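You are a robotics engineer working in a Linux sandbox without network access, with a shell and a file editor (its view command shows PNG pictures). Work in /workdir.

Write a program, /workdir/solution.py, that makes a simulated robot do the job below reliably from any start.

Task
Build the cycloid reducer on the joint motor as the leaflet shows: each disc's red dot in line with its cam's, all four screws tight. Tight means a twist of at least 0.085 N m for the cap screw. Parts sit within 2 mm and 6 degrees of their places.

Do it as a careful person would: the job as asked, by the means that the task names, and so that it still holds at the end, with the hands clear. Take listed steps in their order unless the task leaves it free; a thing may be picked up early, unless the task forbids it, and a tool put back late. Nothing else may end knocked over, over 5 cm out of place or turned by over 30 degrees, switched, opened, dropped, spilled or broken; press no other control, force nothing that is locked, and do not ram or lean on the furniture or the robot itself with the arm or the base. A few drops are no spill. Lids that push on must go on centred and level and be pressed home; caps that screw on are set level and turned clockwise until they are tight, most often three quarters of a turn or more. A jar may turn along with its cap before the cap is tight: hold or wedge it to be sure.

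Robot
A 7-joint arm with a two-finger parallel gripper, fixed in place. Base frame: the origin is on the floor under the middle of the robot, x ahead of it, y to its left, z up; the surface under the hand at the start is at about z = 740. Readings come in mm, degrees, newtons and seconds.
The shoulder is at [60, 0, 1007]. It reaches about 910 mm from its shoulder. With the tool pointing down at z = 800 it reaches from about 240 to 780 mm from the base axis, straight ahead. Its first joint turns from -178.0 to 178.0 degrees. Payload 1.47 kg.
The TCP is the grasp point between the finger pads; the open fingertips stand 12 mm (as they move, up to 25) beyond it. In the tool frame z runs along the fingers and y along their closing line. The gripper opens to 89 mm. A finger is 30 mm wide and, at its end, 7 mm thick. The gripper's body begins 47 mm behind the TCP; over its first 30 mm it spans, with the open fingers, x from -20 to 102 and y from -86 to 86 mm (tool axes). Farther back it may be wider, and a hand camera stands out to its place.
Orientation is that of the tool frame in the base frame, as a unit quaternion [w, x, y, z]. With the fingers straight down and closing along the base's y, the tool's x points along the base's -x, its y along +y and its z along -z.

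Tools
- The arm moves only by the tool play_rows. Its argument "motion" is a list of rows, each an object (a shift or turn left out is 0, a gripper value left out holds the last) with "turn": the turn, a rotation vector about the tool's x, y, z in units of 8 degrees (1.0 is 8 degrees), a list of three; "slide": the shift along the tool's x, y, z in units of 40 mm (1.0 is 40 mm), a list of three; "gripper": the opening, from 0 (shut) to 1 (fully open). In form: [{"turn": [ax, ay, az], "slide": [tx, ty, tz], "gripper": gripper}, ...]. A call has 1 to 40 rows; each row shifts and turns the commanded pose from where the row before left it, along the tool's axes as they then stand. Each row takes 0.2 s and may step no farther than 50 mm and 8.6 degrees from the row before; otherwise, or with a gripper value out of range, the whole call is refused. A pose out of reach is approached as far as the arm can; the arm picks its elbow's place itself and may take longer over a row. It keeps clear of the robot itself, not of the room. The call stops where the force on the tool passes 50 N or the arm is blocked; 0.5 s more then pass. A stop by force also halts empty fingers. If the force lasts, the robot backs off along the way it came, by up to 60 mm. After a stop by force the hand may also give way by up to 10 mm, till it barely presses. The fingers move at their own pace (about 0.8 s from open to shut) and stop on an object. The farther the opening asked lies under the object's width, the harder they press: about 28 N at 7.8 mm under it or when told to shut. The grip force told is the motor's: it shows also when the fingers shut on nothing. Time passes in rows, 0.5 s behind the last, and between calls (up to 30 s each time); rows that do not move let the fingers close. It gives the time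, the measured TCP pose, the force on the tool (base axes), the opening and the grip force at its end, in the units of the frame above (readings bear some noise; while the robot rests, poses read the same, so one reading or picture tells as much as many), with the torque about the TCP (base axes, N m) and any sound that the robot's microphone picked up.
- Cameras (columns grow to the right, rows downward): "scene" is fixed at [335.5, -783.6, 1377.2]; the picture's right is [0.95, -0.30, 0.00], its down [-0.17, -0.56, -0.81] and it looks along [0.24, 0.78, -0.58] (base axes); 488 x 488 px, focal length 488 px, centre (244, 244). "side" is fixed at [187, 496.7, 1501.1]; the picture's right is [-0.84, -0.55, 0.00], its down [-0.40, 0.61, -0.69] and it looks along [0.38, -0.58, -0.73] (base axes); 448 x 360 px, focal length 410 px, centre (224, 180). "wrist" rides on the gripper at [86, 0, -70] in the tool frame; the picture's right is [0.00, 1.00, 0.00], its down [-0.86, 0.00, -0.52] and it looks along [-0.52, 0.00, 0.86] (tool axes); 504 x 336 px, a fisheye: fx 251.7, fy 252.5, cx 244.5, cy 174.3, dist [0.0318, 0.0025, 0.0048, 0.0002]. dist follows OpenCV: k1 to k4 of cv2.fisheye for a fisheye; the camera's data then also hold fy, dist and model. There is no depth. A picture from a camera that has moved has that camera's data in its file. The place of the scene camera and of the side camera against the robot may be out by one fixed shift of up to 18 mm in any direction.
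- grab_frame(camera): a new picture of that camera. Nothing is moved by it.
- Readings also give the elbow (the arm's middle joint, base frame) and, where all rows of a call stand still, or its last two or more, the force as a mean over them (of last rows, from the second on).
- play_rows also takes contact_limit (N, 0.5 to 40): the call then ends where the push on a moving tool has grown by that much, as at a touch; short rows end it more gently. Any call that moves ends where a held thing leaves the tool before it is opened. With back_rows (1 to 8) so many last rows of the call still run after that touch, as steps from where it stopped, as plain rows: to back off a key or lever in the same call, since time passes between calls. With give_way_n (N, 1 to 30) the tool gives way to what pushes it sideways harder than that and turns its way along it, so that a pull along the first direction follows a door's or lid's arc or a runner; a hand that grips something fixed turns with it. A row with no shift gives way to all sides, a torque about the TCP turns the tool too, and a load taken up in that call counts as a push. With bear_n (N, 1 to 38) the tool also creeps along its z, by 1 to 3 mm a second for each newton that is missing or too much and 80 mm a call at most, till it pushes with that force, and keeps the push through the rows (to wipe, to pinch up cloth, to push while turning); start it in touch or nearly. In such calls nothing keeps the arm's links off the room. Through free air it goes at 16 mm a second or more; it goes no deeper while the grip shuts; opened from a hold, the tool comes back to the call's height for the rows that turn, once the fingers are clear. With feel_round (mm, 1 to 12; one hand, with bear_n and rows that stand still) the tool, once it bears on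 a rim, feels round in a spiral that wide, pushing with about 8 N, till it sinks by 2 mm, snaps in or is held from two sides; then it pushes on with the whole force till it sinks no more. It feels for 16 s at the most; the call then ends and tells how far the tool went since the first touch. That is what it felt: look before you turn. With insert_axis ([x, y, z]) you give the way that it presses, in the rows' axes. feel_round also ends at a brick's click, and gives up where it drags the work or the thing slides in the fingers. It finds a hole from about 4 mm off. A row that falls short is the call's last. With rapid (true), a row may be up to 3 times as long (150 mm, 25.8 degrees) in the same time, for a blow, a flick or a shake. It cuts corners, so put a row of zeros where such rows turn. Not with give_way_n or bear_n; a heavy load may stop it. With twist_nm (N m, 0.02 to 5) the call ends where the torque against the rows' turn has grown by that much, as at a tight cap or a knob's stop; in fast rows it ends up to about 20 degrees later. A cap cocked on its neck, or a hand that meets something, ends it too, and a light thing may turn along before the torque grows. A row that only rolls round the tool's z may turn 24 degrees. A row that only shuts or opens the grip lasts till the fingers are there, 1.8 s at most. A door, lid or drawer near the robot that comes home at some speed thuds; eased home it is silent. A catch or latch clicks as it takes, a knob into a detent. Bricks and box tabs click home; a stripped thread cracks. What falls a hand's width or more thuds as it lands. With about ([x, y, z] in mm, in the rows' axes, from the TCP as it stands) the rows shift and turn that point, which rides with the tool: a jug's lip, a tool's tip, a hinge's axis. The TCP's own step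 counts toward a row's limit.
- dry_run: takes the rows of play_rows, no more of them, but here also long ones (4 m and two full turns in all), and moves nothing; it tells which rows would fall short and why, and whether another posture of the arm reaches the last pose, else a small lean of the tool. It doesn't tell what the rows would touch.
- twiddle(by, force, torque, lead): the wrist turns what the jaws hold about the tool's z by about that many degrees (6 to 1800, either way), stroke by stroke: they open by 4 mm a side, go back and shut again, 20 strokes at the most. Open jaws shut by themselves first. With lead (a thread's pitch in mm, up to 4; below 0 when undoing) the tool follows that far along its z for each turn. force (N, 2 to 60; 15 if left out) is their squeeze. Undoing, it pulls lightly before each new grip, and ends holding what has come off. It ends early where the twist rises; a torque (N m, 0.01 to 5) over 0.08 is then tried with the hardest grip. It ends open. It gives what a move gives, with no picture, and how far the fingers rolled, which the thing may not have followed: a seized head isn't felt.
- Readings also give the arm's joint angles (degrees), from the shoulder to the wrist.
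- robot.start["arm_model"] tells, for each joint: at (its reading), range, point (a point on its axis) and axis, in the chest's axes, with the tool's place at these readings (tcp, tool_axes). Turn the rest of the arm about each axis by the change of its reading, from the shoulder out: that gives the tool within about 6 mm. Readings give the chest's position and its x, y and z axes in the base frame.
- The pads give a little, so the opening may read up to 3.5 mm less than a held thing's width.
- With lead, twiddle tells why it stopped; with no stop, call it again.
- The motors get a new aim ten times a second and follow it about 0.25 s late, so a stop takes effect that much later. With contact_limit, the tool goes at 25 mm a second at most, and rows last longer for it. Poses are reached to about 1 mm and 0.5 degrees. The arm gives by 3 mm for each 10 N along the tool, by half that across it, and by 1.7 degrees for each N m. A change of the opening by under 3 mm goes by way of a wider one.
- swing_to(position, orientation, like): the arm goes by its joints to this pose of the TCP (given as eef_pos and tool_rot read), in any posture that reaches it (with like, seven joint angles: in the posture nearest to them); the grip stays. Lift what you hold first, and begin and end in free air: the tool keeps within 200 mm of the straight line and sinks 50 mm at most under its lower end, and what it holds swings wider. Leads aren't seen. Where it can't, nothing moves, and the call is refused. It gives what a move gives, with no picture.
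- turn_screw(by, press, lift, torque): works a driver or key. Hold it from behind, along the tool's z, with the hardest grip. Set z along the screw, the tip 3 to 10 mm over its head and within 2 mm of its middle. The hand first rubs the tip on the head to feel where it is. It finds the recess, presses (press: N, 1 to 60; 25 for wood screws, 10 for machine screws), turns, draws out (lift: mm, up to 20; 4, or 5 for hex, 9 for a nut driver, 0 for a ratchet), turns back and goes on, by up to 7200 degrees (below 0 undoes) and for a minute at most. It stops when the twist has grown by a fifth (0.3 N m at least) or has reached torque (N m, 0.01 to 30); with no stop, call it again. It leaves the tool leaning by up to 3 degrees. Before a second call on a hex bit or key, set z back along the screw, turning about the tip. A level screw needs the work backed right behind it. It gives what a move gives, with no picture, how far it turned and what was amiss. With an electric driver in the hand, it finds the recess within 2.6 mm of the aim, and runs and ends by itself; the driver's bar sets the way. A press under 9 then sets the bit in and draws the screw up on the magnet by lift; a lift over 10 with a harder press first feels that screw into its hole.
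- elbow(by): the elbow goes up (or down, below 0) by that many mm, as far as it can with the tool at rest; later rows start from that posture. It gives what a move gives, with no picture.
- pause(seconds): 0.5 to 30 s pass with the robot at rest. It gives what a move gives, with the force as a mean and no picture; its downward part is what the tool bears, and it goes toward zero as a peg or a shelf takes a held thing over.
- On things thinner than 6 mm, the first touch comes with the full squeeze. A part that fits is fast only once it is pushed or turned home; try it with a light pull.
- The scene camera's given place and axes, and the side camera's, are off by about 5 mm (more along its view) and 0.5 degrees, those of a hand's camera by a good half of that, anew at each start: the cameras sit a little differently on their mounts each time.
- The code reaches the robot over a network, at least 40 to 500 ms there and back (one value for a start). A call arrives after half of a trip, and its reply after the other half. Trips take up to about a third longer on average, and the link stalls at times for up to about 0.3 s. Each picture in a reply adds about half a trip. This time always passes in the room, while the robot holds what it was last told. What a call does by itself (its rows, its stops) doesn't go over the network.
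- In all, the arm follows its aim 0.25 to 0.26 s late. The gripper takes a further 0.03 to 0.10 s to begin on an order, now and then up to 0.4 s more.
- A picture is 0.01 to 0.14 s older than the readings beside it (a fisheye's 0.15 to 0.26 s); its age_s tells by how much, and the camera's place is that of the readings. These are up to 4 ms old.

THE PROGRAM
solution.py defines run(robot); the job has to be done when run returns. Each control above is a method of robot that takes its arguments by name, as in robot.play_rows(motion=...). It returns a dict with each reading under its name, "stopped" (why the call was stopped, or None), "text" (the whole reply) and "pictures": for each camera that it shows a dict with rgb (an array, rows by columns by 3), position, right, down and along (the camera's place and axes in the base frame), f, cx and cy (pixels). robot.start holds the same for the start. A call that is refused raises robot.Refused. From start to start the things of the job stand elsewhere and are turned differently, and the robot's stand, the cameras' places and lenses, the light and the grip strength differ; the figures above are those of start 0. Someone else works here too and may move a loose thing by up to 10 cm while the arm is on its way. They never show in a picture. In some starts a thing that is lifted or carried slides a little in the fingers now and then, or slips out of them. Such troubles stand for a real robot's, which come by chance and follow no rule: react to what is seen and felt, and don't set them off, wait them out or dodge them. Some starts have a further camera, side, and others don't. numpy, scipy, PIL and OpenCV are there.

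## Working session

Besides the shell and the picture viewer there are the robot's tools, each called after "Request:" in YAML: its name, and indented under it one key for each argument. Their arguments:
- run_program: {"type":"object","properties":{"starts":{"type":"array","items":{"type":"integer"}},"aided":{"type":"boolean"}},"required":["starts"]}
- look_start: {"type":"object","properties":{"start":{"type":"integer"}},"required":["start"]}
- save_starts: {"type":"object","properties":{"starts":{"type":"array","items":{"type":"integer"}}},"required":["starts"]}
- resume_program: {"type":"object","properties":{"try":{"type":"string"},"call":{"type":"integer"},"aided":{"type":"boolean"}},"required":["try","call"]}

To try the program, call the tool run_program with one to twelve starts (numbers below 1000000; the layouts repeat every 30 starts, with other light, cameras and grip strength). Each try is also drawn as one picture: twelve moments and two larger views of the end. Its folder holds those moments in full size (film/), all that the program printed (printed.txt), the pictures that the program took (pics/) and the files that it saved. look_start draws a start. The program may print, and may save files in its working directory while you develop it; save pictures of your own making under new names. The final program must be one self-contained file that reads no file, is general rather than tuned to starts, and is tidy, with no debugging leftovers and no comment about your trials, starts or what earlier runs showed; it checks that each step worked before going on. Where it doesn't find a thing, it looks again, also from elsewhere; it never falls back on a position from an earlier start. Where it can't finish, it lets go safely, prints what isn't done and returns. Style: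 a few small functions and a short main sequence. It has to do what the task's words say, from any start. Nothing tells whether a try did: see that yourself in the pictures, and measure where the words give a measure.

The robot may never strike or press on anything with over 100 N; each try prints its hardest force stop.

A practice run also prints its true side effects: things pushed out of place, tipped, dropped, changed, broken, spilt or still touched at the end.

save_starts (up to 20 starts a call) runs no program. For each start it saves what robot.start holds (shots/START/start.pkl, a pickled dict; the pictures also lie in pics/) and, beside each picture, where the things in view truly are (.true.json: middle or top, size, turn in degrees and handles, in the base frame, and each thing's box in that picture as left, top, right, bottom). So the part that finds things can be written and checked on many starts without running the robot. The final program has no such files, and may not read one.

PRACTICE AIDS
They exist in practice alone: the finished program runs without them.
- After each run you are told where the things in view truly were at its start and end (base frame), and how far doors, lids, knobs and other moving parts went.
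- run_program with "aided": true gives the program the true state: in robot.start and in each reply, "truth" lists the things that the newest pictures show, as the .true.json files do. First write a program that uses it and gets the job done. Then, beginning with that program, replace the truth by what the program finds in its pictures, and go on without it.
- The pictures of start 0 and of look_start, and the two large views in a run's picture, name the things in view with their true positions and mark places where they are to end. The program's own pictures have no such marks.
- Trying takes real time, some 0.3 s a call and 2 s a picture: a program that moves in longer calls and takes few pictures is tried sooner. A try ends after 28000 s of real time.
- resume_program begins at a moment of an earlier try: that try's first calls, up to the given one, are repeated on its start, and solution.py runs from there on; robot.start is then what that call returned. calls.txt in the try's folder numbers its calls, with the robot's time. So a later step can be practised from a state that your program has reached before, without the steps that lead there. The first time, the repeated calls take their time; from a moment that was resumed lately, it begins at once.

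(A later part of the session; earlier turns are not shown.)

Request:
run_program:
  starts: [200,201,202,203,204,205,206,207,208,209,220,222]
  aided: false

```text
start 200: the program ran to its end; ended at 2313 s after 1224 calls; force stops 0; side effects: none; picture: runs/024_start200/film.png
truly, at the start (base frame, mm): brass cam middle [748.0, -162.0, 745.0], turned -58.0 degrees; cycloid disc middle [814.0, -87.0, 745.0], turned 176.0 degrees; black cam middle [790.0, 329.0, 745.0], turned 19.0 degrees; cycloid disc middle [485.0, 120.0, 745.0], turned 80.0 degrees; steel roller middle [606.0, 296.0, 762.0], turned -3.0 degrees; steel roller middle [677.0, 55.0, 762.0], turned 38.0 degrees; steel roller middle [848.0, 112.0, 762.0], turned 92.0 degrees; steel roller middle [757.0, 41.0, 762.0], turned -26.0 degrees; steel roller middle [692.0, 223.0, 762.0], turned 37.0 degrees; steel roller middle [705.0, 112.0, 762.0], turned 144.0 degrees; steel roller middle [805.0, -7.0, 762.0], turned -143.0 degrees; steel roller middle [756.0, -39.0, 762.0], turned -168.0 degrees; output flange middle [673.0, -183.0, 767.0], turned -102.0 degrees; ball bearing middle [799.0, -237.0, 745.0], turned 48.0 degrees; reducer cover middle [529.0, -78.0, 767.0], turned 88.0 degrees; cap screw middle [594.0, -367.0, 772.0], turned -90.0 degrees
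truly, at the end (base frame, mm): brass cam middle [657.0, -72.0, 807.0], turned -90.0 degrees; cycloid disc middle [657.0, -71.0, 807.0], turned -89.0 degrees; black cam middle [657.0, -68.0, 818.0], turned -89.0 degrees; steel roller middle [632.0, -95.0, 814.0], turned -78.0 degrees; steel roller middle [657.0, -105.0, 814.0], turned 28.0 degrees; steel roller middle [682.0, -45.0, 814.0], turned 37.0 degrees; steel roller middle [632.0, -46.0, 814.0], turned 18.0 degrees; steel roller middle [682.0, -95.0, 814.0], turned 62.0 degrees; steel roller middle [657.0, -35.0, 814.0], turned 134.0 degrees; steel roller middle [622.0, -70.0, 814.0], turned 125.0 degrees; steel roller middle [692.0, -70.0, 814.0], turned 102.0 degrees; output flange middle [657.0, -70.0, 831.0], turned -89.0 degrees; ball bearing middle [657.0, -70.0, 840.0], turned 61.0 degrees; reducer cover middle [657.0, -71.0, 829.0], turned 90.0 degrees; cap screw middle [620.0, -33.0, 823.0], turned -80.0 degrees; cap screw middle [694.0, -108.0, 823.0], turned -89.0 degrees
Trying again: the black cam slipped out of the fingers.
The reducer is built.

start 201: the program ran to its end; ended at 2369 s after 1121 calls; force stops 0; side effects: none; picture: runs/024_start201/film.png
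truly, at the start (base frame, mm): brass cam middle [515.0, 581.0, 745.0], turned 141.0 degrees; cycloid disc middle [346.0, 710.0, 745.0], turned -157.0 degrees; black cam middle [245.0, 375.0, 745.0], turned 31.0 degrees; cycloid disc middle [191.0, 729.0, 745.0], turned 43.0 degrees; steel roller middle [271.0, 620.0, 762.0], turned -7.0 degrees; steel roller middle [455.0, 566.0, 762.0], turned -171.0 degrees; steel roller middle [252.0, 558.0, 762.0], turned 161.0 degrees; steel roller middle [310.0, 568.0, 762.0], turned -38.0 degrees; steel roller middle [520.0, 492.0, 762.0], turned 151.0 degrees; steel roller middle [540.0, 393.0, 762.0], turned -134.0 degrees; steel roller middle [349.0, 487.0, 762.0], turned -157.0 degrees; steel roller middle [473.0, 501.0, 762.0], turned 121.0 degrees; output flange middle [594.0, 460.0, 767.0], turned 167.0 degrees; ball bearing middle [344.0, 326.0, 745.0], turned -120.0 degrees; reducer cover middle [676.0, 331.0, 767.0], turned 106.0 degrees; cap screw middle [609.0, 161.0, 772.0], turned -45.0 degrees
truly, at the end (base frame, mm): brass cam middle [444.0, 414.0, 807.0], turned -45.0 degrees; cycloid disc middle [443.0, 415.0, 807.0], turned -45.0 degrees; black cam middle [442.0, 417.0, 818.0], turned -45.0 degrees; cycloid disc middle [442.0, 416.0, 818.0], turned 135.0 degrees; steel roller middle [418.0, 391.0, 814.0], turned 58.0 degrees; steel roller middle [478.0, 415.0, 814.0], turned -141.0 degrees; steel roller middle [443.0, 380.0, 814.0], turned 92.0 degrees; steel roller middle [468.0, 390.0, 814.0], turned -60.0 degrees; steel roller middle [443.0, 450.0, 814.0], turned -174.0 degrees; steel roller middle [418.0, 440.0, 814.0], turned -172.0 degrees; steel roller middle [468.0, 440.0, 814.0], turned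 -154.0 degrees; output flange middle [443.0, 415.0, 831.0], turned -135.0 degrees; ball bearing middle [444.0, 415.0, 840.0], turned -142.0 degrees; reducer cover middle [444.0, 416.0, 829.0], turned 135.0 degrees; cap screw middle [443.0, 468.0, 823.0], turned -40.0 degrees; cap screw middle [443.0, 362.0, 823.0], turned -52.0 degrees
The reducer is built.

start 202: the program ran to its end; ended at 2007 s after 1019 calls; force stops 0; side effects: none; picture: runs/024_start202/film.png
truly, at the start (base frame, mm): brass cam middle [476.0, 400.0, 745.0], turned 32.0 degrees; cycloid disc middle [253.0, 602.0, 745.0], turned -124.0 degrees; black cam middle [297.0, 542.0, 745.0], turned 123.0 degrees; cycloid disc middle [-31.0, 523.0, 745.0], turned -131.0 degrees; steel roller middle [257.0, 738.0, 762.0], turned 155.0 degrees; steel roller middle [241.0, 315.0, 762.0], turned -119.0 degrees; steel roller middle [325.0, 571.0, 762.0], turned 38.0 degrees; steel roller middle [184.0, 337.0, 762.0], turned 11.0 degrees; steel roller middle [275.0, 274.0, 762.0], turned 36.0 degrees; steel roller middle [393.0, 600.0, 762.0], turned 32.0 degrees; steel roller middle [428.0, 433.0, 762.0], turned 135.0 degrees; steel roller middle [138.0, 357.0, 762.0], turned -71.0 degrees; output flange middle [401.0, 511.0, 767.0], turned -180.0 degrees; ball bearing middle [350.0, 228.0, 745.0], turned 79.0 degrees; reducer cover middle [507.0, 273.0, 767.0], turned -63.0 degrees; cap screw middle [503.0, 125.0, 772.0], turned -45.0 degrees
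truly, at the end (base frame, mm): brass cam middle [338.0, 379.0, 807.0], turned -45.0 degrees; cycloid disc middle [338.0, 380.0, 807.0], turned -45.0 degrees; black cam middle [336.0, 381.0, 818.0], turned -45.0 degrees; cycloid disc middle [337.0, 381.0, 818.0], turned 135.0 degrees; steel roller middle [372.0, 380.0, 814.0], turned 173.0 degrees; steel roller middle [362.0, 355.0, 814.0], turned -134.0 degrees; steel roller middle [312.0, 405.0, 814.0], turned 13.0 degrees; steel roller middle [302.0, 380.0, 814.0], turned 30.0 degrees; steel roller middle [337.0, 345.0, 814.0], turned -13.0 degrees; steel roller middle [312.0, 355.0, 814.0], turned 106.0 degrees; steel roller middle [362.0, 404.0, 814.0], turned -141.0 degrees; steel roller middle [337.0, 415.0, 814.0], turned -151.0 degrees; output flange middle [337.0, 380.0, 831.0], turned 136.0 degrees; ball bearing middle [337.0, 380.0, 840.0], turned 93.0 degrees; reducer cover middle [337.0, 380.0, 829.0], turned -45.0 degrees; cap screw middle [284.0, 380.0, 823.0], turned -23.0 degrees
The reducer is built.

start 203: the program ran to its end; ended at 2184 s after 1141 calls; force stops 0; side effects: none; picture: runs/024_start203/film.png
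truly, at the start (base frame, mm): brass cam middle [172.0, 778.0, 745.0], turned -36.0 degrees; cycloid disc middle [426.0, 514.0, 745.0], turned -134.0 degrees; black cam middle [388.0, 653.0, 745.0], turned -105.0 degrees; cycloid disc middle [215.0, 644.0, 745.0], turned 70.0 degrees; steel roller middle [281.0, 680.0, 762.0], turned 58.0 degrees; steel roller middle [83.0, 457.0, 762.0], turned 101.0 degrees; steel roller middle [96.0, 667.0, 762.0], turned 152.0 degrees; steel roller middle [523.0, 539.0, 762.0], turned 129.0 degrees; steel roller middle [249.0, 403.0, 762.0], turned 129.0 degrees; steel roller middle [336.0, 202.0, 762.0], turned -68.0 degrees; steel roller middle [409.0, 609.0, 762.0], turned 46.0 degrees; steel roller middle [456.0, 328.0, 762.0], turned 121.0 degrees; output flange middle [150.0, 396.0, 767.0], turned -6.0 degrees; ball bearing middle [285.0, 587.0, 745.0], turned 21.0 degrees; reducer cover middle [548.0, 311.0, 767.0], turned -37.0 degrees; cap screw middle [538.0, 161.0, 772.0], turned -45.0 degrees
truly, at the end (base frame, mm): brass cam middle [374.0, 414.0, 807.0], turned -45.0 degrees; cycloid disc middle [373.0, 415.0, 807.0], turned -44.0 degrees; black cam middle [371.0, 417.0, 818.0], turned -45.0 degrees; cycloid disc middle [372.0, 416.0, 818.0], turned 134.0 degrees; steel roller middle [397.0, 391.0, 814.0], turned 42.0 degrees; steel roller middle [372.0, 380.0, 814.0], turned 12.0 degrees; steel roller middle [397.0, 440.0, 814.0], turned -163.0 degrees; steel roller middle [408.0, 415.0, 814.0], turned 170.0 degrees; steel roller middle [338.0, 415.0, 814.0], turned 159.0 degrees; steel roller middle [372.0, 450.0, 814.0], turned -107.0 degrees; steel roller middle [348.0, 391.0, 814.0], turned 122.0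 degrees; steel roller middle [348.0, 440.0, 814.0], turned 125.0 degrees; output flange middle [373.0, 416.0, 831.0], turned 43.0 degrees; ball bearing middle [373.0, 416.0, 840.0], turned 5.0 degrees; reducer cover middle [373.0, 416.0, 829.0], turned -45.0 degrees; cap screw middle [372.0, 468.0, 823.0], turned -30.0 degrees
The reducer is built.

start 204: the program ran to its end; ended at 2730 s after 1150 calls; force stops 0; side effects: none; picture: runs/024_start204/film.png
truly, at the start (base frame, mm): brass cam middle [375.0, 310.0, 745.0], turned -125.0 degrees; cycloid disc middle [462.0, 551.0, 745.0], turned 121.0 degrees; black cam middle [166.0, 689.0, 745.0], turned 1.0 degrees; cycloid disc middle [266.0, 349.0, 745.0], turned -24.0 degrees; steel roller middle [197.0, 325.0, 762.0], turned 80.0 degrees; steel roller middle [168.0, 421.0, 762.0], turned 7.0 degrees; steel roller middle [300.0, 294.0, 762.0], turned 128.0 degrees; steel roller middle [462.0, 452.0, 762.0], turned -8.0 degrees; steel roller middle [80.0, 460.0, 762.0], turned -108.0 degrees; steel roller middle [52.0, 683.0, 762.0], turned -7.0 degrees; steel roller middle [248.0, 524.0, 762.0], turned -175.0 degrees; steel roller middle [-18.0, 596.0, 762.0], turned 15.0 degrees; output flange middle [359.0, 229.0, 767.0], turned 62.0 degrees; ball bearing middle [291.0, 595.0, 745.0], turned -52.0 degrees; reducer cover middle [580.0, 377.0, 767.0], turned 101.0 degrees; cap screw middle [503.0, 196.0, 772.0], turned -45.0 degrees
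truly, at the end (base frame, mm): brass cam middle [338.0, 449.0, 807.0], turned -45.0 degrees; cycloid disc middle [338.0, 450.0, 807.0], turned -44.0 degrees; black cam middle [336.0, 452.0, 818.0], turned -45.0 degrees; cycloid disc middle [337.0, 451.0, 818.0], turned 136.0 degrees; steel roller middle [337.0, 415.0, 814.0], turned -36.0 degrees; steel roller middle [362.0, 475.0, 814.0], turned 61.0 degrees; steel roller middle [337.0, 486.0, 814.0], turned 78.0 degrees; steel roller middle [312.0, 475.0, 814.0], turned -13.0 degrees; steel roller middle [302.0, 450.0, 814.0], turned -108.0 degrees; steel roller middle [313.0, 426.0, 814.0], turned 36.0 degrees; steel roller middle [362.0, 426.0, 814.0], turned 160.0 degrees; steel roller middle [372.0, 450.0, 814.0], turned 6.0 degrees; output flange middle [337.0, 450.0, 831.0], turned 48.0 degrees; ball bearing middle [337.0, 450.0, 840.0], turned -66.0 degrees; reducer cover middle [337.0, 451.0, 829.0], turned 135.0 degrees; cap screw middle [337.0, 504.0, 823.0], turned -25.0 degrees
Trying again: the disc slipped out of the fingers.
Trying again: the roller slipped out of the fingers.
The reducer is built.

start 205: the program ran to its end; ended at 2090 s after 1037 calls; force stops 0; side effects: none; picture: runs/024_start205/film.png
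truly, at the start (base frame, mm): brass cam middle [341.0, 552.0, 745.0], turned -16.0 degrees; cycloid disc middle [474.0, 509.0, 745.0], turned -85.0 degrees; black cam middle [267.0, 379.0, 745.0], turned -94.0 degrees; cycloid disc middle [236.0, 704.0, 745.0], turned -83.0 degrees; steel roller middle [281.0, 457.0, 762.0], turned 38.0 degrees; steel roller middle [217.0, 340.0, 762.0], turned -147.0 degrees; steel roller middle [307.0, 643.0, 762.0], turned -22.0 degrees; steel roller middle [252.0, 303.0, 762.0], turned -58.0 degrees; steel roller middle [-8.0, 593.0, 762.0], turned 127.0 degrees; steel roller middle [137.0, 630.0, 762.0], turned -174.0 degrees; steel roller middle [103.0, 455.0, 762.0], turned -82.0 degrees; steel roller middle [29.0, 644.0, 762.0], turned -24.0 degrees; output flange middle [334.0, 315.0, 767.0], turned -64.0 degrees; ball bearing middle [426.0, 287.0, 745.0], turned 48.0 degrees; reducer cover middle [597.0, 340.0, 767.0], turned 12.0 degrees; cap screw middle [538.0, 161.0, 772.0], turned -45.0 degrees
truly, at the end (base frame, mm): brass cam middle [374.0, 414.0, 807.0], turned -45.0 degrees; cycloid disc middle [373.0, 415.0, 807.0], turned -44.0 degrees; black cam middle [371.0, 417.0, 818.0], turned -45.0 degrees; cycloid disc middle [372.0, 416.0, 818.0], turned 135.0 degrees; steel roller middle [372.0, 380.0, 814.0], turned -12.0 degrees; steel roller middle [397.0, 440.0, 814.0], turned -82.0 degrees; steel roller middle [397.0, 391.0, 814.0], turned -47.0 degrees; steel roller middle [407.0, 415.0, 814.0], turned -29.0 degrees; steel roller middle [372.0, 450.0, 814.0], turned 28.0 degrees; steel roller middle [347.0, 440.0, 814.0], turned 151.0 degrees; steel roller middle [337.0, 415.0, 814.0], turned -72.0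 degrees; steel roller middle [348.0, 391.0, 814.0], turned 21.0 degrees; output flange middle [373.0, 416.0, 831.0], turned -46.0 degrees; ball bearing middle [373.0, 416.0, 840.0], turned 60.0 degrees; reducer cover middle [373.0, 416.0, 829.0], turned 45.0 degrees; cap screw middle [319.0, 415.0, 823.0], turned -25.0 degrees
The reducer is built.

start 206: the program ran to its end; ended at 3829 s after 1959 calls; force stops 0; side effects: none; picture: runs/024_start206/film.png
truly, at the start (base frame, mm): brass cam middle [371.0, 550.0, 745.0], turned -147.0 degrees; cycloid disc middle [60.0, 528.0, 745.0], turned -1.0 degrees; black cam middle [447.0, 475.0, 745.0], turned 37.0 degrees; cycloid disc middle [220.0, 740.0, 745.0], turned -154.0 degrees; steel roller middle [368.0, 613.0, 762.0], turned -146.0 degrees; steel roller middle [161.0, 384.0, 762.0], turned 170.0 degrees; steel roller middle [483.0, 514.0, 762.0], turned -166.0 degrees; steel roller middle [383.0, 197.0, 762.0], turned 135.0 degrees; steel roller middle [194.0, 651.0, 762.0], turned 148.0 degrees; steel roller middle [167.0, 601.0, 762.0], turned -102.0 degrees; steel roller middle [390.0, 272.0, 762.0], turned 86.0 degrees; steel roller middle [347.0, 294.0, 762.0], turned -133.0 degrees; output flange middle [543.0, 16.0, 767.0], turned -135.0 degrees; ball bearing middle [443.0, 252.0, 745.0], turned 71.0 degrees; reducer cover middle [624.0, 303.0, 767.0], turned -146.0 degrees; cap screw middle [573.0, 125.0, 772.0], turned -45.0 degrees
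truly, at the end (base frame, mm): cycloid disc middle [408.0, 380.0, 818.0], turned 135.0 degrees; cycloid disc middle [409.0, 379.0, 807.0], turned -45.0 degrees; steel roller middle [383.0, 355.0, 814.0], turned -71.0 degrees; steel roller middle [408.0, 345.0, 814.0], turned 90.0 degrees; steel roller middle [443.0, 380.0, 814.0], turned -126.0 degrees; steel roller middle [373.0, 380.0, 814.0], turned -120.0 degrees; steel roller middle [383.0, 404.0, 814.0], turned -138.0 degrees; steel roller middle [433.0, 355.0, 814.0], turned 101.0 degrees; steel roller middle [408.0, 415.0, 814.0], turned 177.0 degrees; output flange middle [408.0, 380.0, 831.0], turned -43.0 degrees; ball bearing middle [408.0, 380.0, 840.0], turned 89.0 degrees; reducer cover middle [408.0, 381.0, 829.0], turned -135.0 degrees; cap screw middle [355.0, 380.0, 823.0], turned 23.0 degrees; cap screw middle [461.0, 380.0, 823.0], turned -40.0 degrees; cap screw middle [408.0, 433.0, 823.0], turned -33.0 degrees; cap screw middle [408.0, 327.0, 823.0], turned 80.0 degrees
Trying again: the disc slipped out of the fingers.
Trying again: the grip missed the disc.
Trying again: the roller slipped out of the fingers.
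Trying again: the screw slipped out of the fingers.
Trying again: the grip missed the screw.
Trying again: the screw slipped out of the fingers.
Trying again: the screw slipped out of the fingers.
Trying again: the grip missed the screw.
Trying again: the screw slipped out of the fingers.
Trying again: the screw slipped out of the fingers.
Trying again: the grip missed the screw.
Trying again: the grip missed the screw.
The reducer is built.

start 207: the program ran to its end; ended at 2258 s after 1026 calls; force stops 0; side effects: none; picture: runs/024_start207/film.png
truly, at the start (base frame, mm): brass cam middle [210.0, 505.0, 745.0], turned 36.0 degrees; cycloid disc middle [81.0, 659.0, 745.0], turned -72.0 degrees; black cam middle [300.0, 620.0, 745.0], turned 159.0 degrees; cycloid disc middle [428.0, 519.0, 745.0], turned 63.0 degrees; steel roller middle [280.0, 495.0, 762.0], turned 5.0 degrees; steel roller middle [384.0, 468.0, 762.0], turned 68.0 degrees; steel roller middle [254.0, 442.0, 762.0], turned 160.0 degrees; steel roller middle [106.0, 364.0, 762.0], turned -51.0 degrees; steel roller middle [265.0, 686.0, 762.0], turned -94.0 degrees; steel roller middle [268.0, 224.0, 762.0], turned -83.0 degrees; steel roller middle [192.0, 315.0, 762.0], turned 128.0 degrees; steel roller middle [230.0, 234.0, 762.0], turned 99.0 degrees; output flange middle [486.0, 453.0, 767.0], turned 180.0 degrees; ball bearing middle [653.0, 281.0, 745.0], turned -58.0 degrees; reducer cover middle [472.0, 280.0, 767.0], turned 60.0 degrees; cap screw middle [503.0, 125.0, 772.0], turned -45.0 degrees
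truly, at the end (base frame, mm): cycloid disc middle [337.0, 380.0, 818.0], turned 135.0 degrees; cycloid disc middle [338.0, 379.0, 807.0], turned -43.0 degrees; steel roller middle [312.0, 404.0, 814.0], turned -20.0 degrees; steel roller middle [362.0, 355.0, 814.0], turned 53.0 degrees; steel roller middle [362.0, 405.0, 814.0], turned -135.0 degrees; steel roller middle [337.0, 415.0, 814.0], turned -130.0 degrees; steel roller middle [313.0, 355.0, 814.0], turned 2.0 degrees; steel roller middle [372.0, 379.0, 814.0], turned 148.0 degrees; steel roller middle [337.0, 345.0, 814.0], turned 50.0 degrees; output flange middle [338.0, 380.0, 831.0], turned -138.0 degrees; ball bearing middle [338.0, 380.0, 840.0], turned -34.0 degrees; reducer cover middle [338.0, 380.0, 829.0], turned 45.0 degrees; cap screw middle [337.0, 433.0, 823.0], turned -25.0 degrees; cap screw middle [337.0, 327.0, 823.0], turned -31.0 degrees; cap screw middle [390.0, 380.0, 823.0], turned -31.0 degrees; cap screw middle [284.0, 380.0, 823.0], turned -6.0 degrees
The reducer is built.

start 208: the program ran to its end; ended at 2356 s after 1144 calls; force stops 0; side effects: none; picture: runs/024_start208/film.png
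truly, at the start (base frame, mm): brass cam middle [274.0, 669.0, 745.0], turned 72.0 degrees; cycloid disc middle [87.0, 605.0, 745.0], turned 145.0 degrees; black cam middle [557.0, 424.0, 745.0], turned -115.0 degrees; cycloid disc middle [358.0, 335.0, 745.0], turned -112.0 degrees; steel roller middle [264.0, 741.0, 762.0], turned 6.0 degrees; steel roller middle [435.0, 284.0, 762.0], turned 145.0 degrees; steel roller middle [396.0, 666.0, 762.0], turned -137.0 degrees; steel roller middle [400.0, 578.0, 762.0], turned -31.0 degrees; steel roller middle [357.0, 487.0, 762.0], turned -167.0 degrees; steel roller middle [459.0, 524.0, 762.0], turned 50.0 degrees; steel roller middle [309.0, 714.0, 762.0], turned 171.0 degrees; steel roller middle [369.0, 712.0, 762.0], turned -8.0 degrees; output flange middle [413.0, 227.0, 767.0], turned -23.0 degrees; ball bearing middle [590.0, 295.0, 745.0], turned -160.0 degrees; reducer cover middle [682.0, 362.0, 767.0], turned 41.0 degrees; cap screw middle [609.0, 161.0, 772.0], turned -45.0 degrees
truly, at the end (base frame, mm): brass cam middle [444.0, 414.0, 807.0], turned -45.0 degrees; cycloid disc middle [443.0, 416.0, 818.0], turned 136.0 degrees; black cam middle [442.0, 417.0, 818.0], turned -47.0 degrees; cycloid disc middle [444.0, 415.0, 807.0], turned -44.0 degrees; steel roller middle [468.0, 391.0, 814.0], turned -29.0 degrees; steel roller middle [468.0, 440.0, 814.0], turned -120.0 degrees; steel roller middle [408.0, 415.0, 814.0], turned -117.0 degrees; steel roller middle [443.0, 380.0, 814.0], turned -91.0 degrees; steel roller middle [443.0, 450.0, 814.0], turned 133.0 degrees; steel roller middle [418.0, 440.0, 814.0], turned 45.0 degrees; steel roller middle [419.0, 391.0, 814.0], turned -135.0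 degrees; steel roller middle [478.0, 415.0, 814.0], turned 2.0 degrees; output flange middle [443.0, 416.0, 831.0], turned -45.0 degrees; ball bearing middle [444.0, 415.0, 840.0], turned -143.0 degrees; reducer cover middle [444.0, 415.0, 829.0], turned 45.0 degrees; cap screw middle [443.0, 468.0, 823.0], turned -32.0 degrees
The reducer is built.

start 209: the program ran to its end; ended at 2128 s after 1080 calls; force stops 0; side effects: none; picture: runs/024_start209/film.png
truly, at the start (base frame, mm): brass cam middle [520.0, -122.0, 745.0], turned 119.0 degrees; cycloid disc middle [533.0, -16.0, 745.0], turned 78.0 degrees; black cam middle [698.0, 31.0, 745.0], turned 46.0 degrees; cycloid disc middle [718.0, 197.0, 745.0], turned -60.0 degrees; steel roller middle [701.0, 271.0, 762.0], turned 87.0 degrees; steel roller middle [698.0, 82.0, 762.0], turned -52.0 degrees; steel roller middle [565.0, -147.0, 762.0], turned 129.0 degrees; steel roller middle [749.0, 3.0, 762.0], turned 23.0 degrees; steel roller middle [471.0, 172.0, 762.0], turned 118.0 degrees; steel roller middle [509.0, 178.0, 762.0], turned -157.0 degrees; steel roller middle [605.0, -163.0, 762.0], turned -17.0 degrees; steel roller middle [495.0, 89.0, 762.0], turned -24.0 degrees; output flange middle [561.0, -235.0, 767.0], turned -75.0 degrees; ball bearing middle [823.0, 3.0, 745.0], turned 165.0 degrees; reducer cover middle [737.0, -214.0, 767.0], turned 62.0 degrees; cap screw middle [594.0, -367.0, 772.0], turned -90.0 degrees
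truly, at the end (base frame, mm): brass cam middle [657.0, -72.0, 807.0], turned -90.0 degrees; cycloid disc middle [657.0, -69.0, 818.0], turned 90.0 degrees; black cam middle [657.0, -68.0, 818.0], turned -90.0 degrees; cycloid disc middle [657.0, -71.0, 807.0], turned -90.0 degrees; steel roller middle [692.0, -70.0, 814.0], turned -23.0 degrees; steel roller middle [681.0, -95.0, 814.0], turned -17.0 degrees; steel roller middle [657.0, -105.0, 814.0], turned 149.0 degrees; steel roller middle [622.0, -70.0, 814.0], turned -66.0 degrees; steel roller middle [632.0, -95.0, 814.0], turned 54.0 degrees; steel roller middle [682.0, -45.0, 814.0], turned 138.0 degrees; steel roller middle [657.0, -35.0, 814.0], turned 4.0 degrees; steel roller middle [633.0, -45.0, 814.0], turned 11.0 degrees; output flange middle [657.0, -70.0, 831.0], turned 0.0 degrees; ball bearing middle [658.0, -70.0, 840.0], turned 169.0 degrees; reducer cover middle [658.0, -70.0, 829.0], turned 90.0 degrees; cap screw middle [620.0, -33.0, 823.0], turned -80.0 degrees
The reducer is built.

start 220: the program ran to its end; ended at 2613 s after 1203 calls; force stops 0; side effects: none; picture: runs/024_start220/film.png
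truly, at the start (base frame, mm): brass cam middle [536.0, -114.0, 745.0], turned -82.0 degrees; cycloid disc middle [825.0, 124.0, 745.0], turned 43.0 degrees; black cam middle [684.0, 40.0, 745.0], turned 59.0 degrees; cycloid disc middle [789.0, 252.0, 745.0], turned 157.0 degrees; steel roller middle [548.0, 22.0, 746.0], turned 0.0 degrees; steel roller middle [513.0, 265.0, 762.0], turned -105.0 degrees; steel roller middle [693.0, 151.0, 762.0], turned 6.0 degrees; steel roller middle [707.0, 239.0, 762.0], turned 116.0 degrees; steel roller middle [541.0, -47.0, 762.0], turned -108.0 degrees; steel roller middle [798.0, -161.0, 762.0], turned -105.0 degrees; steel roller middle [513.0, 20.0, 762.0], turned 151.0 degrees; steel roller middle [492.0, 190.0, 762.0], turned -171.0 degrees; output flange middle [596.0, -205.0, 767.0], turned 114.0 degrees; ball bearing middle [502.0, -247.0, 745.0], turned 113.0 degrees; reducer cover middle [716.0, -200.0, 767.0], turned -75.0 degrees; cap screw middle [594.0, -367.0, 772.0], turned -90.0 degrees
truly, at the end (base frame, mm): brass cam middle [657.0, -72.0, 807.0], turned -90.0 degrees; cycloid disc middle [657.0, -69.0, 818.0], turned 90.0 degrees; cycloid disc middle [657.0, -71.0, 807.0], turned -89.0 degrees; steel roller middle [632.0, -95.0, 814.0], turned -136.0 degrees; steel roller middle [622.0, -70.0, 814.0], turned 136.0 degrees; steel roller middle [692.0, -70.0, 814.0], turned -95.0 degrees; steel roller middle [657.0, -105.0, 814.0], turned 97.0 degrees; steel roller middle [632.0, -45.0, 814.0], turned -54.0 degrees; steel roller middle [682.0, -95.0, 814.0], turned -51.0 degrees; steel roller middle [657.0, -35.0, 814.0], turned 151.0 degrees; steel roller middle [682.0, -45.0, 814.0], turned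 124.0 degrees; output flange middle [657.0, -70.0, 831.0], turned 91.0 degrees; ball bearing middle [658.0, -70.0, 840.0], turned 135.0 degrees; reducer cover middle [658.0, -70.0, 829.0], turned -90.0 degrees; cap screw middle [620.0, -33.0, 823.0], turned -31.0 degrees; cap screw middle [694.0, -33.0, 823.0], turned -84.0 degrees
Trying again: the grip missed the roller.
The reducer is built.

start 222: the program did not end by itself; ended at 1403 s after 852 calls; force stops 0; side effects: none; picture: runs/024_start222/film.png
truly, at the start (base frame, mm): brass cam middle [632.0, -167.0, 745.0], turned -76.0 degrees; cycloid disc middle [731.0, -52.0, 745.0], turned -129.0 degrees; black cam middle [783.0, 207.0, 745.0], turned 94.0 degrees; cycloid disc middle [651.0, 257.0, 745.0], turned -83.0 degrees; steel roller middle [615.0, 86.0, 762.0], turned -2.0 degrees; steel roller middle [652.0, 155.0, 762.0], turned -65.0 degrees; steel roller middle [498.0, 252.0, 748.0], turned -167.0 degrees; steel roller middle [672.0, 116.0, 762.0], turned -49.0 degrees; steel roller middle [799.0, -88.0, 762.0], turned 170.0 degrees; steel roller middle [718.0, 112.0, 762.0], turned 62.0 degrees; steel roller middle [465.0, 49.0, 762.0], turned 21.0 degrees; steel roller middle [542.0, 286.0, 762.0], turned 93.0 degrees; output flange middle [565.0, -470.0, 767.0], turned -126.0 degrees; ball bearing middle [459.0, -62.0, 745.0], turned -150.0 degrees; reducer cover middle [715.0, -231.0, 767.0], turned -103.0 degrees; cap screw middle [544.0, -367.0, 772.0], turned -90.0 degrees
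truly, at the end (base frame, mm): brass cam middle [607.0, -72.0, 807.0], turned -89.0 degrees; cycloid disc middle [606.0, -69.0, 818.0], turned 91.0 degrees; black cam middle [607.0, -68.0, 818.0], turned -89.0 degrees; cycloid disc middle [607.0, -71.0, 807.0], turned -90.0 degrees; steel roller middle [632.0, -95.0, 814.0], turned 33.0 degrees; steel roller middle [607.0, -105.0, 814.0], turned -77.0 degrees; steel roller middle [648.0, 192.0, 746.0], turned -161.0 degrees; steel roller middle [642.0, -70.0, 814.0], turned -149.0 degrees; steel roller middle [632.0, -46.0, 814.0], turned 135.0 degrees; steel roller middle [572.0, -70.0, 814.0], turned -38.0 degrees; steel roller middle [582.0, -46.0, 814.0], turned 56.0 degrees; steel roller middle [607.0, -35.0, 814.0], turned 58.0 degrees; output flange middle [565.0, -470.0, 767.0], turned -126.0 degrees; ball bearing middle [459.0, -62.0, 745.0], turned -150.0 degrees; reducer cover middle [715.0, -231.0, 767.0], turned -103.0 degrees; cap screw middle [544.0, -367.0, 772.0], turned -90.0 degrees
Trying again: the roller slipped out of the fingers.
Trying again: the grip missed the roller.
Trying again: the roller slipped out of the fingers.
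```

```bash
cd /workdir; ls runs/024_start222 | head; cat runs/024_start222/printed.txt | tail -20; tail -5 runs/024_start222/calls.txt | cut -c1-200; awk '/SLIP/{f=1} f' runs/024_start222/log.txt | cut -c1-210 | grep -v -e ' free ' -e 'chart' -e 'SLIP truth' | tail -50
```

```text
calls.txt
film
film.png
log.txt
pics
printed.txt
solution.py
Trying again: the roller slipped out of the fingers.
Trying again: the grip missed the roller.
Trying again: the roller slipped out of the fingers.
848 1370.3 s grab_frame
849 1372.2 s play_rows
850 1372.5 s grab_frame
851 1402.1 s play_rows
852 1402.4 s grab_frame
1017.2 #633 SLIP roller [570.7 -42.5 924.3] fit
1017.2 #634 PRINT Trying again: the roller slipped out of the fingers.
1020.3 #636   unwind [-3.0 -15.0 -0.0 122.0 -0.0 73.0 0.0]
1078.3 #684   stray (roller [544.1 107.7] 766.1 -43.6 29.1) 0.26
1078.3 #684   search roller True shot 162
1078.3 #684   pose [546.0 105.9 796.9] rel -56 t 0 21 stand -29.1
1118.4 #690   held (roller 11.9 [7.5 0.1 50.4] -0.0 stand -29.1) w 11.9 [4.0 20.0 9.0 122.0 -5.0 38.0 59.0]
1118.4 #690   pose [659.8 123.5 787.7] rel 68 t -29.1 23.9
1135.3 #697   set down [656.8 105.8]
1142.2 #702   round [656.8 105.8] shot 162 rol_[1.5 16.5]1.8 scr[-69.0 0.0]1.0 rol[0.0 0.0]inf
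1146.5 #705   find roller [656.3 106.7] 0.0 shot 164
1146.5 #705   pose [656.3 106.7 797.9] rel -0 t 0 21 fit 0
1161.5 #716 ! pick Mishap('the grip missed the roller')
1161.5 #716 PRINT Trying again: the grip missed the roller.
1166.6 #718   unwind [-3.0 -15.0 0.0 122.0 0.0 73.0 -0.0]
1224.3 #766   stray (roller [658.3 120.4] 748.1 82.1 89) 0.57
1224.3 #766   search roller True shot 189
1224.3 #766   pose [655.1 97.1 770.7] rel 73 t 48 21 stand -41
1268.4 #775   held (roller 11.8 [13.4 -0.1 49.7] 0.2 stand -41) w 11.8 [-13.0 44.0 10.0 97.0 55.0 53.0 -128.0]
1268.4 #775   pose [668.0 77.3 786.4] rel -67 t -41 23.8
1280.8 #780     touch [667.7 77.6 787.7] F [-0.3 -0.8 0.8]
1286.0 #782   set down [656.8 96.8]
1293.1 #787   round [656.8 96.8] shot 189 rol[-1.5 1.5]4.1
1297.1 #790   find roller [655.4 98.1] 0.0 shot 191
1297.1 #790   pose [655.4 98.1 797.9] rel 1 t 0 21 fit 0
1308.0 #797   held (roller 11.7 [-0.1 0.0 58.6] -9.6 fit 0) w 11.7 [20.0 38.0 -13.0 94.0 10.0 50.0 -7.0]
1309.5 #799     play_rows {} [655.5 98.3 927.2] F [-0.2 0.4 -0.1] w 1.6  stopped in row 1: the held thing left the tool; the commanded pose is now the measured one
1310.5 #799 SLIP roller [655.5 98.3 927.2] fit
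1310.5 #800 PRINT Trying again: the roller slipped out of the fingers.
1314.2 #802   unwind [-2.0 -15.0 -1.0 122.0 0.0 73.0 -0.0]
1402.1 #852   REJECT roller [688.3 -416.2] shot 216
```

```bash
cd /workdir && grep -e SLIP -e stray -e PRINT -e 'pose.*\(stand\|lay\)' -e 'held (screw' -e REJECT -e 'set down' -e 'FIT screw' runs/024_start206/log.txt | grep -v 'SLIP truth' | cut -c1-150
```

```text
 209.4 #125   pose [218.4 738.6 766.1] rel -0 t 15 68.3 stand 15
 223.3 #134 SLIP disc [218.6 737.1 894.9] set_down
 223.3 #135 PRINT Trying again: the disc slipped out of the fingers.
 323.3 #192   stray (disc [400.0 368.5] 808.1 -46.4 69.6) 0.14
 352.5 #200   pose [218.8 741.2 766.1] rel -0 t 15 68.3 stand 15
 378.0 #217   set down [283.9 567.2]
 552.7 #337 PRINT Trying again: the grip missed the disc.
 637.7 #390   stray (disc [421.3 369.9] 799.5 -145.4 86.3) 0.14
1086.5 #693 SLIP roller [375.9 333.5 923.6] fit
1086.5 #694 PRINT Trying again: the roller slipped out of the fingers.
1180.7 #751   stray (roller [400.5 280.0] 747.7 -133.9 89) 0.54
1180.7 #751   pose [384.2 263.1 769.8] rel 7 t 48 21 stand -42
1230.8 #768   set down [334.9 517.7]
1628.0 #1052   held (screw 9.9 [0.9 -0.1 72.5] -20.0 fit 0) w 9.9 [-15.0 23.0 35.0 118.0 -19.0 44.0 12.0]
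1700.1 #1068 FIT screw
1734.8 #1096   held (screw 10.0 [-0.2 0.1 72.1] -9.8 fit 0) w 10.0 [28.0 23.0 -15.0 114.0 9.0 44.0 -2.0]
1809.7 #1115 FIT screw
1844.1 #1141   held (screw 9.8 [-1.6 -0.1 73.0] -10.2 fit 0) w 9.8 [-40.0 27.0 54.0 121.0 -31.0 46.0 23.0]
1848.7 #1144 SLIP screw [408.4 434.6 944.2] fit
1848.7 #1145 PRINT Trying again: the screw slipped out of the fingers.
1931.8 #1198   stray (screw [448.0 396.7] 847.5 -73.4 89) 0.56
1931.8 #1198   pose [438.2 429.3 868.0] rel 58 t 0 19 lay -1
1963.9 #1209 PRINT Trying again: the grip missed the screw.
2045.6 #1262   stray (screw [538.9 385.2] 744.5 -0.3 89) 0.58
2045.6 #1262   pose [547.9 385.2 764.4] rel -39 t 0 15 lay 1
2073.5 #1272   held (screw 4.1 [20.5 0.2 20.8] -0.3 lay 1) w 4.1 [43.0 43.0 -6.0 89.0 5.0 48.0 35.0]
2079.5 #1275 SLIP screw [573.0 341.9 896.5] set_down
2079.5 #1276 PRINT Trying again: the screw slipped out of the fingers.
2162.8 #1329   stray (screw [525.4 339.8] 744.6 -147.8 89) 0.56
2162.8 #1329   pose [554.1 358.0 765.1] rel -4 t 0 19 lay -1
2189.4 #1338   held (screw 9.7 [-61.9 -0.0 21.1] -180.0 lay -1) w 9.7 [42.0 42.0 -7.0 92.0 6.0 46.0 0.0]
2205.5 #1345   set down [567.4 337.7]
2290.7 #1398   stray (screw [565.7 337.5] 744.6 80.3 89) 0.61
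2290.7 #1398   pose [559.7 302.5 768.0] rel 49 t 48 19 stand -41
2316.9 #1406   held (screw 9.4 [24.3 0.1 63.1] -0.1 stand -41) w 9.4 [53.0 40.0 -37.0 115.0 100.0 58.0 -133.0]
2372.8 #1421 SLIP screw [564.3 85.7 825.6] sink
2372.8 #1422 PRINT Trying again: the screw slipped out of the fingers.
2396.2 #1440   held (screw 10.2 [0.6 0.1 73.8] -20.0 fit 0) w 10.2 [136.0 -26.0 -119.0 126.0 -32.0 45.0 19.0]
2500.3 #1459 FIT screw
2521.9 #1477   REJECT screw [511.0 71.3] shot 379
2530.4 #1485   REJECT screw [521.5 51.8] shot 382
2553.1 #1504 PRINT Trying again: the grip missed the screw.
2610.8 #1554   stray (screw [509.9 64.5] 744.6 -61.9 89) 0.56
2610.8 #1554   pose [501.9 60.2 761.3] rel 20 t 0 65 lay 0
2653.1 #1563   held (screw 55.9 [9.0 28.0 18.1] -90.2 lay 0) w 55.9 [31.0 19.0 -23.0 133.0 14.0 30.0 -30.0]
2659.0 #1566 SLIP screw [466.7 125.9 895.2] set_down
2659.0 #1567 PRINT Trying again: the screw slipped out of the fingers.
2717.8 #1617   stray (screw [487.8 79.2] 744.7 -85.4 89) 0.59
2717.8 #1617   pose [488.5 70.3 764.6] rel 85 t 0 15 lay -1
2759.1 #1624   held (screw 4.8 [-17.9 0.1 22.3] -179.8 lay -1) w 4.8 [39.0 17.0 -28.0 136.0 16.0 30.0 -97.0]
2768.7 #1627 SLIP screw [420.1 218.8 894.5] set_down
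2768.7 #1628 PRINT Trying again: the screw slipped out of the fingers.
2827.5 #1678   stray (screw [424.5 151.8] 744.5 -85.5 89) 0.61
2827.5 #1678   pose [421.7 187.2 767.9] rel -113 t 48 19 stand -41
2874.2 #1689 PRINT Trying again: the grip missed the screw.
2965.2 #1747 PRINT Trying again: the grip missed the screw.
3026.2 #1798   stray (screw [424.3 149.7] 744.5 -89.9 89) 0.60
3026.2 #1798   pose [424.3 185.2 767.9] rel -117 t 48 19 stand -41
3070.8 #1807   held (screw 8.9 [24.8 0.1 63.5] -0.2 stand -41) w 8.9 [36.0 34.0 9.0 112.0 -38.0 78.0 158.0]
3088.7 #1816   set down [16.9 642.2]
3112.6 #1834   held (screw 9.9 [0.1 -0.0 72.0] -89.8 fit 0) w 9.9 [71.0 49.0 33.0 78.0 -28.0 62.0 19.0]
3206.4 #1856 FIT screw
3826.1 #1957 PRINT The reducer is built.
```

```bash
cd /workdir && free -m; cat /sys/fs/cgroup/memory.max /sys/fs/cgroup/memory.events /sys/fs/cgroup/memory.peak 2>/dev/null; dmesg 2>/dev/null | tail -3; du -sh runs; df -h /workdir | tail -1; grep -h -e ' top ' runs/024_*/log.txt | awk '{printf "%d\n",$4+($4<0?-0.5:0.5)}' | sort -n | uniq -c | tr '\n' ';'; echo; grep -h twiddle runs/024_start20[16]/log.txt | cut -c1-330 | tail -12
```

```text
               total        used        free      shared  buff/cache   available
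Mem:            3984         352        3538          13         329        3631
Swap:              0           0           0
4.8G	runs
/dev/vda        252G  6.3G   75G   8% /
     44 -7;      1 -5;     44 -3;    107 0;     69 1;
3215.1 #1863     twiddle {'by': 1800, 'force': 20, 'torque': 0.1, 'lead': 0.3} [461.0 379.4 870.2] F [-0.5 -0.6 0.5] w 15.7 848.0 
3289.5 #1873     twiddle {'by': 1800, 'force': 20, 'torque': 0.1, 'lead': 0.3} [460.6 379.4 871.9] F [0.2 -0.5 1.2] w 16.2 524.0 the twist at the wrist rose to the torque asked for
3332.5 #1874     twiddle {'by': 90, 'force': 60, 'torque': 0.14, 'lead': 0.3} [460.4 380.2 872.1] F [0.4 0.1 0.3] w 16.2 90.0 
3357.3 #1887     twiddle {'by': 1800, 'force': 20, 'torque': 0.1, 'lead': 0.3} [355.0 380.1 870.2] F [0.0 -1.0 0.0] w 16.0 1050.0 
3430.2 #1897     twiddle {'by': 1800, 'force': 20, 'torque': 0.1, 'lead': 0.3} [354.6 379.2 872.4] F [-0.4 1.3 -1.1] w 16.1 409.0 the twist at the wrist rose to the torque asked for
3464.2 #1898     twiddle {'by': 90, 'force': 60, 'torque': 0.14, 'lead': 0.3} [354.5 379.8 872.3] F [0.8 -0.5 0.3] w 14.7 90.0 
3498.5 #1916     twiddle {'by': 1800, 'force': 20, 'torque': 0.1, 'lead': 0.3} [407.9 432.6 870.0] F [0.2 0.2 0.7] w 16.2 760.0 
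3581.9 #1926     twiddle {'by': 1800, 'force': 20, 'torque': 0.1, 'lead': 0.3} [407.9 433.0 872.5] F [0.2 -0.2 0.3] w 16.1 861.0 the twist at the wrist rose to the torque asked for
3646.0 #1927     twiddle {'by': 90, 'force': 60, 'torque': 0.14, 'lead': 0.3} [408.0 432.5 871.9] F [0.0 0.0 -0.5] w 16.1 90.0 
3685.7 #1941     twiddle {'by': 1800, 'force': 20, 'torque': 0.1, 'lead': 0.3} [407.9 326.8 870.1] F [0.6 -0.7 0.9] w 16.3 839.0 
3758.7 #1951     twiddle {'by': 1800, 'force': 20, 'torque': 0.1, 'lead': 0.3} [407.9 326.6 872.0] F [-0.4 -0.1 0.4] w 15.9 590.0 the twist at the wrist rose to the torque asked for
3810.8 #1952     twiddle {'by': 90, 'force': 60, 'torque': 0.14, 'lead': 0.3} [407.8 326.5 872.1] F [-0.1 0.4 -0.1] w 14.6 90.0 
```

```bash
cd /workdir && awk '$1>2290 && $1<2400 || $1>3026 && $1<3115' runs/024_start206/log.txt | cut -c1-200 | grep -v chart; grep -B6 -e ' top -[45]' runs/024_*/log.txt | cut -c1-200; grep -B12 -A6 PRINT runs/024_start220/log.txt | head -24 | cut -c1-200
```

```text
2290.7 #1398   stray (screw [565.7 337.5] 744.6 80.3 89) 0.61
2290.7 #1398   search screw True shot 369
2290.7 #1398   pose [559.7 302.5 768.0] rel 49 t 48 19 stand -41
2310.2 #1402     free [560.3 300.7 780.8] F [-0.1 0.6 -0.5]
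2314.3 #1405     free [559.6 302.6 768.1] F [0.6 -1.2 2.3]
2316.9 #1406   held (screw 9.4 [24.3 0.1 63.1] -0.1 stand -41) w 9.4 [53.0 40.0 -37.0 115.0 100.0 58.0 -133.0]
2316.9 #1406   pose [563.5 86.4 819.5] rel -30 t -41 21.4
2324.8 #1410     free [562.3 87.2 843.3] F [0.2 0.3 -0.4]
2331.1 #1415     touch [563.1 85.5 835.6] F [-0.1 -0.9 0.1]
2333.1 #1416     play_rows {'bear_n': 9, 'give_way_n': 1.5, 'insert_axis': [0.6560590289905072, -9.71445146547012e-17, 0.7547095802227717]} [563.7 85.7 835.3] F [1.3 -0.6 11.1] w 9.1  
2334.9 #1417     play_rows {'bear_n': 10, 'feel_round': 3, 'insert_axis': [0.6560590289905072, -9.71445146547012e-17, 0.7547095802227717]} [565.5 87.6 833.3] F [1.2 0.0 7.2] w 9.3  
2351.9 #1418     touch [565.0 87.6 833.4] F [-0.3 -0.5 1.8]
2353.1 #1419     play_rows {'bear_n': 9, 'give_way_n': 1.5, 'insert_axis': [0.6560590289905072, -9.71445146547012e-17, 0.7547095802227717]} [565.5 86.8 833.2] F [0.2 0.8 7.6] w 9.3  
2355.0 #1420     play_rows {'bear_n': 10, 'feel_round': 3, 'insert_axis': [0.6560590289905072, -9.71445146547012e-17, 0.7547095802227717]} [564.5 85.6 825.6] F [0.7 1.0 0.0] w 0.1  stopped in row 3: t
2372.8 #1421 SLIP screw [564.3 85.7 825.6] sink
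2372.8 #1422 SLIP truth ()
2372.8 #1422 ! sink Mishap('the screw slipped out of the fingers')
2372.8 #1422 ! set_down Mishap('the screw slipped out of the fingers')
2372.8 #1422 PRINT Trying again: the screw slipped out of the fingers.
2379.0 #1427   round [511.0 125.3] shot 369 scr[0.0 0.0]1.7 scr[0.0 -54.0]1.1 scr[-4.5 -46.5]1.0
2382.8 #1430   find screw [510.8 125.2] 0.0 shot 371
2382.8 #1430   pose [510.8 125.2 816.9] rel 4 t 0 19 fit 0
2387.8 #1434     free [511.1 125.8 829.1] F [0.0 -0.1 0.2]
2393.4 #1439     free [509.9 126.1 817.7] F [0.3 0.0 -0.3]
2396.2 #1440   held (screw 10.2 [0.6 0.1 73.8] -20.0 fit 0) w 10.2 [136.0 -26.0 -119.0 126.0 -32.0 45.0 19.0]
3026.2 #1798   stray (screw [424.3 149.7] 744.5 -89.9 89) 0.60
3026.2 #1798   search screw True shot 504
3026.2 #1798   pose [424.3 185.2 767.9] rel -117 t 48 19 stand -41
3062.2 #1801     free [426.9 184.5 780.5] F [0.1 0.3 0.3]
3068.1 #1806     free [425.4 185.5 768.0] F [0.2 -0.5 1.1]
3070.8 #1807   held (screw 8.9 [24.8 0.1 63.5] -0.2 stand -41) w 8.9 [36.0 34.0 9.0 112.0 -38.0 78.0 158.0]
3070.8 #1807   pose [39.9 642.2 820.2] rel -92 t -41 20.9
3077.8 #1811     free [38.7 642.0 843.5] F [-0.2 -0.8 -0.3]
3082.3 #1814     free [40.3 643.5 815.4] F [0.4 -1.1 -0.3]
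3085.8 #1814   sink [0.4 1.3 -4.8] rel -92
3088.7 #1816   set down [16.9 642.2]
3095.7 #1821   round [16.9 642.2] shot 504 scr[0.0 0.0]1.3
3099.5 #1824   find screw [15.7 642.9] 0.0 shot 506
3099.5 #1824   pose [15.7 642.9 816.9] rel -4 t 0 19 fit 0
3104.1 #1828     free [16.0 645.9 832.8] F [-0.3 0.1 1.3]
3109.8 #1833     free [16.0 643.2 815.8] F [-0.1 -0.2 0.0]
3112.6 #1834   held (screw 9.9 [0.1 -0.0 72.0] -89.8 fit 0) w 9.9 [71.0 49.0 33.0 78.0 -28.0 62.0 19.0]
runs/024_start204/log.txt-2548.9 #1117     free [337.0 397.6 886.5] F [0.0 0.0 -0.2]
runs/024_start204/log.txt-2553.5 #1121     free [337.2 397.6 871.2] F [-0.2 -0.2 -0.1]
runs/024_start204/log.txt-2556.9 #1123     twiddle {'by': 1800, 'force': 20, 'torque': 0.1, 'lead': 0.3} [337.5 396.6 870.2] F [0.2 0.6 0.6] w 15.6 503.0 the twist at the wrist rose to the torque aske
runs/024_start204/log.txt-2595.2 #1124     twiddle {'by': 90, 'force': 60, 'torque': 0.14, 'lead': 0.3} [336.7 397.8 870.4] F [0.0 0.5 0.0] w 15.6 90.0 
runs/024_start204/log.txt-2624.3 #1127     free [336.8 397.1 887.6] F [-0.1 0.7 -0.4]
runs/024_start204/log.txt-2630.1 #1132     touch [337.4 396.9 877.4] F [-0.5 0.1 0.7]
runs/024_start204/log.txt:2632.4 #1132   top -5.0
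1003.3 #614     touch [682.3 -45.2 849.9] F [-0.4 0.0 1.0]
1008.3 #614   sink [0.3 0.4 -0.1] rel -41
1015.7 #618     free [681.9 -44.7 866.3] F [-0.8 0.5 -0.5]
1018.7 #620     touch [681.5 -46.1 860.3] F [-0.1 0.2 0.1]
1020.6 #620   top -0.1
1020.6 #620 FIT roller
1039.8 #635   round [547.7 6.9] shot 135 rol_[0.0 16.5]1.3 rol[0.0 0.0]1.9
1044.0 #638   find roller [547.8 5.5] 0.0 shot 137
1044.0 #638   pose [547.8 5.5 797.9] rel -1 t 0 21 fit 0
1049.3 #642     free [546.8 4.8 813.8] F [-0.2 0.3 -0.4]
1052.8 #644     free [547.8 5.5 798.5] F [-0.1 0.2 -1.1]
1057.2 #646 ! pick Mishap('the grip missed the roller')
1057.2 #646 PRINT Trying again: the grip missed the roller.
1061.9 #648   unwind [-4.0 -15.0 2.0 122.0 0.0 73.0 -1.0]
1123.7 #696 chart cov[716 -200]1.9 fla[597 -203]1.9 bea[503 -248]2.4 rol_[548 23]1.4 scr[594 -323]1.8 scr[594 -367]1.7 scr[549 -325]1.7 scr[551 -367]1.7
1123.7 #696   stray (roller [656.8 -45.2] 816.0 100.7 4.7) 0.17
1123.7 #696   search roller False shot 162
1158.5 #700   round [547.7 23.4] shot 162 rol_[0.0 1.5]1.3
1158.5 #700   find roller [547.7 24.9] 90.0 shot 163
--
2453.1 #1173 TIGHT True
2457.1 #1176     free [620.4 -108.5 885.9] F [-0.1 -0.2 -0.3]
2462.6 #1181     free [619.8 -107.0 871.5] F [-0.6 0.9 -0.7]
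2465.6 #1183     twiddle {'by': 1800, 'force': 20, 'torque': 0.1, 'lead': 0.3} [619.1 -107.4 870.1] F [-0.1 -0.5 0.1] w 16.9 1090.0 
```

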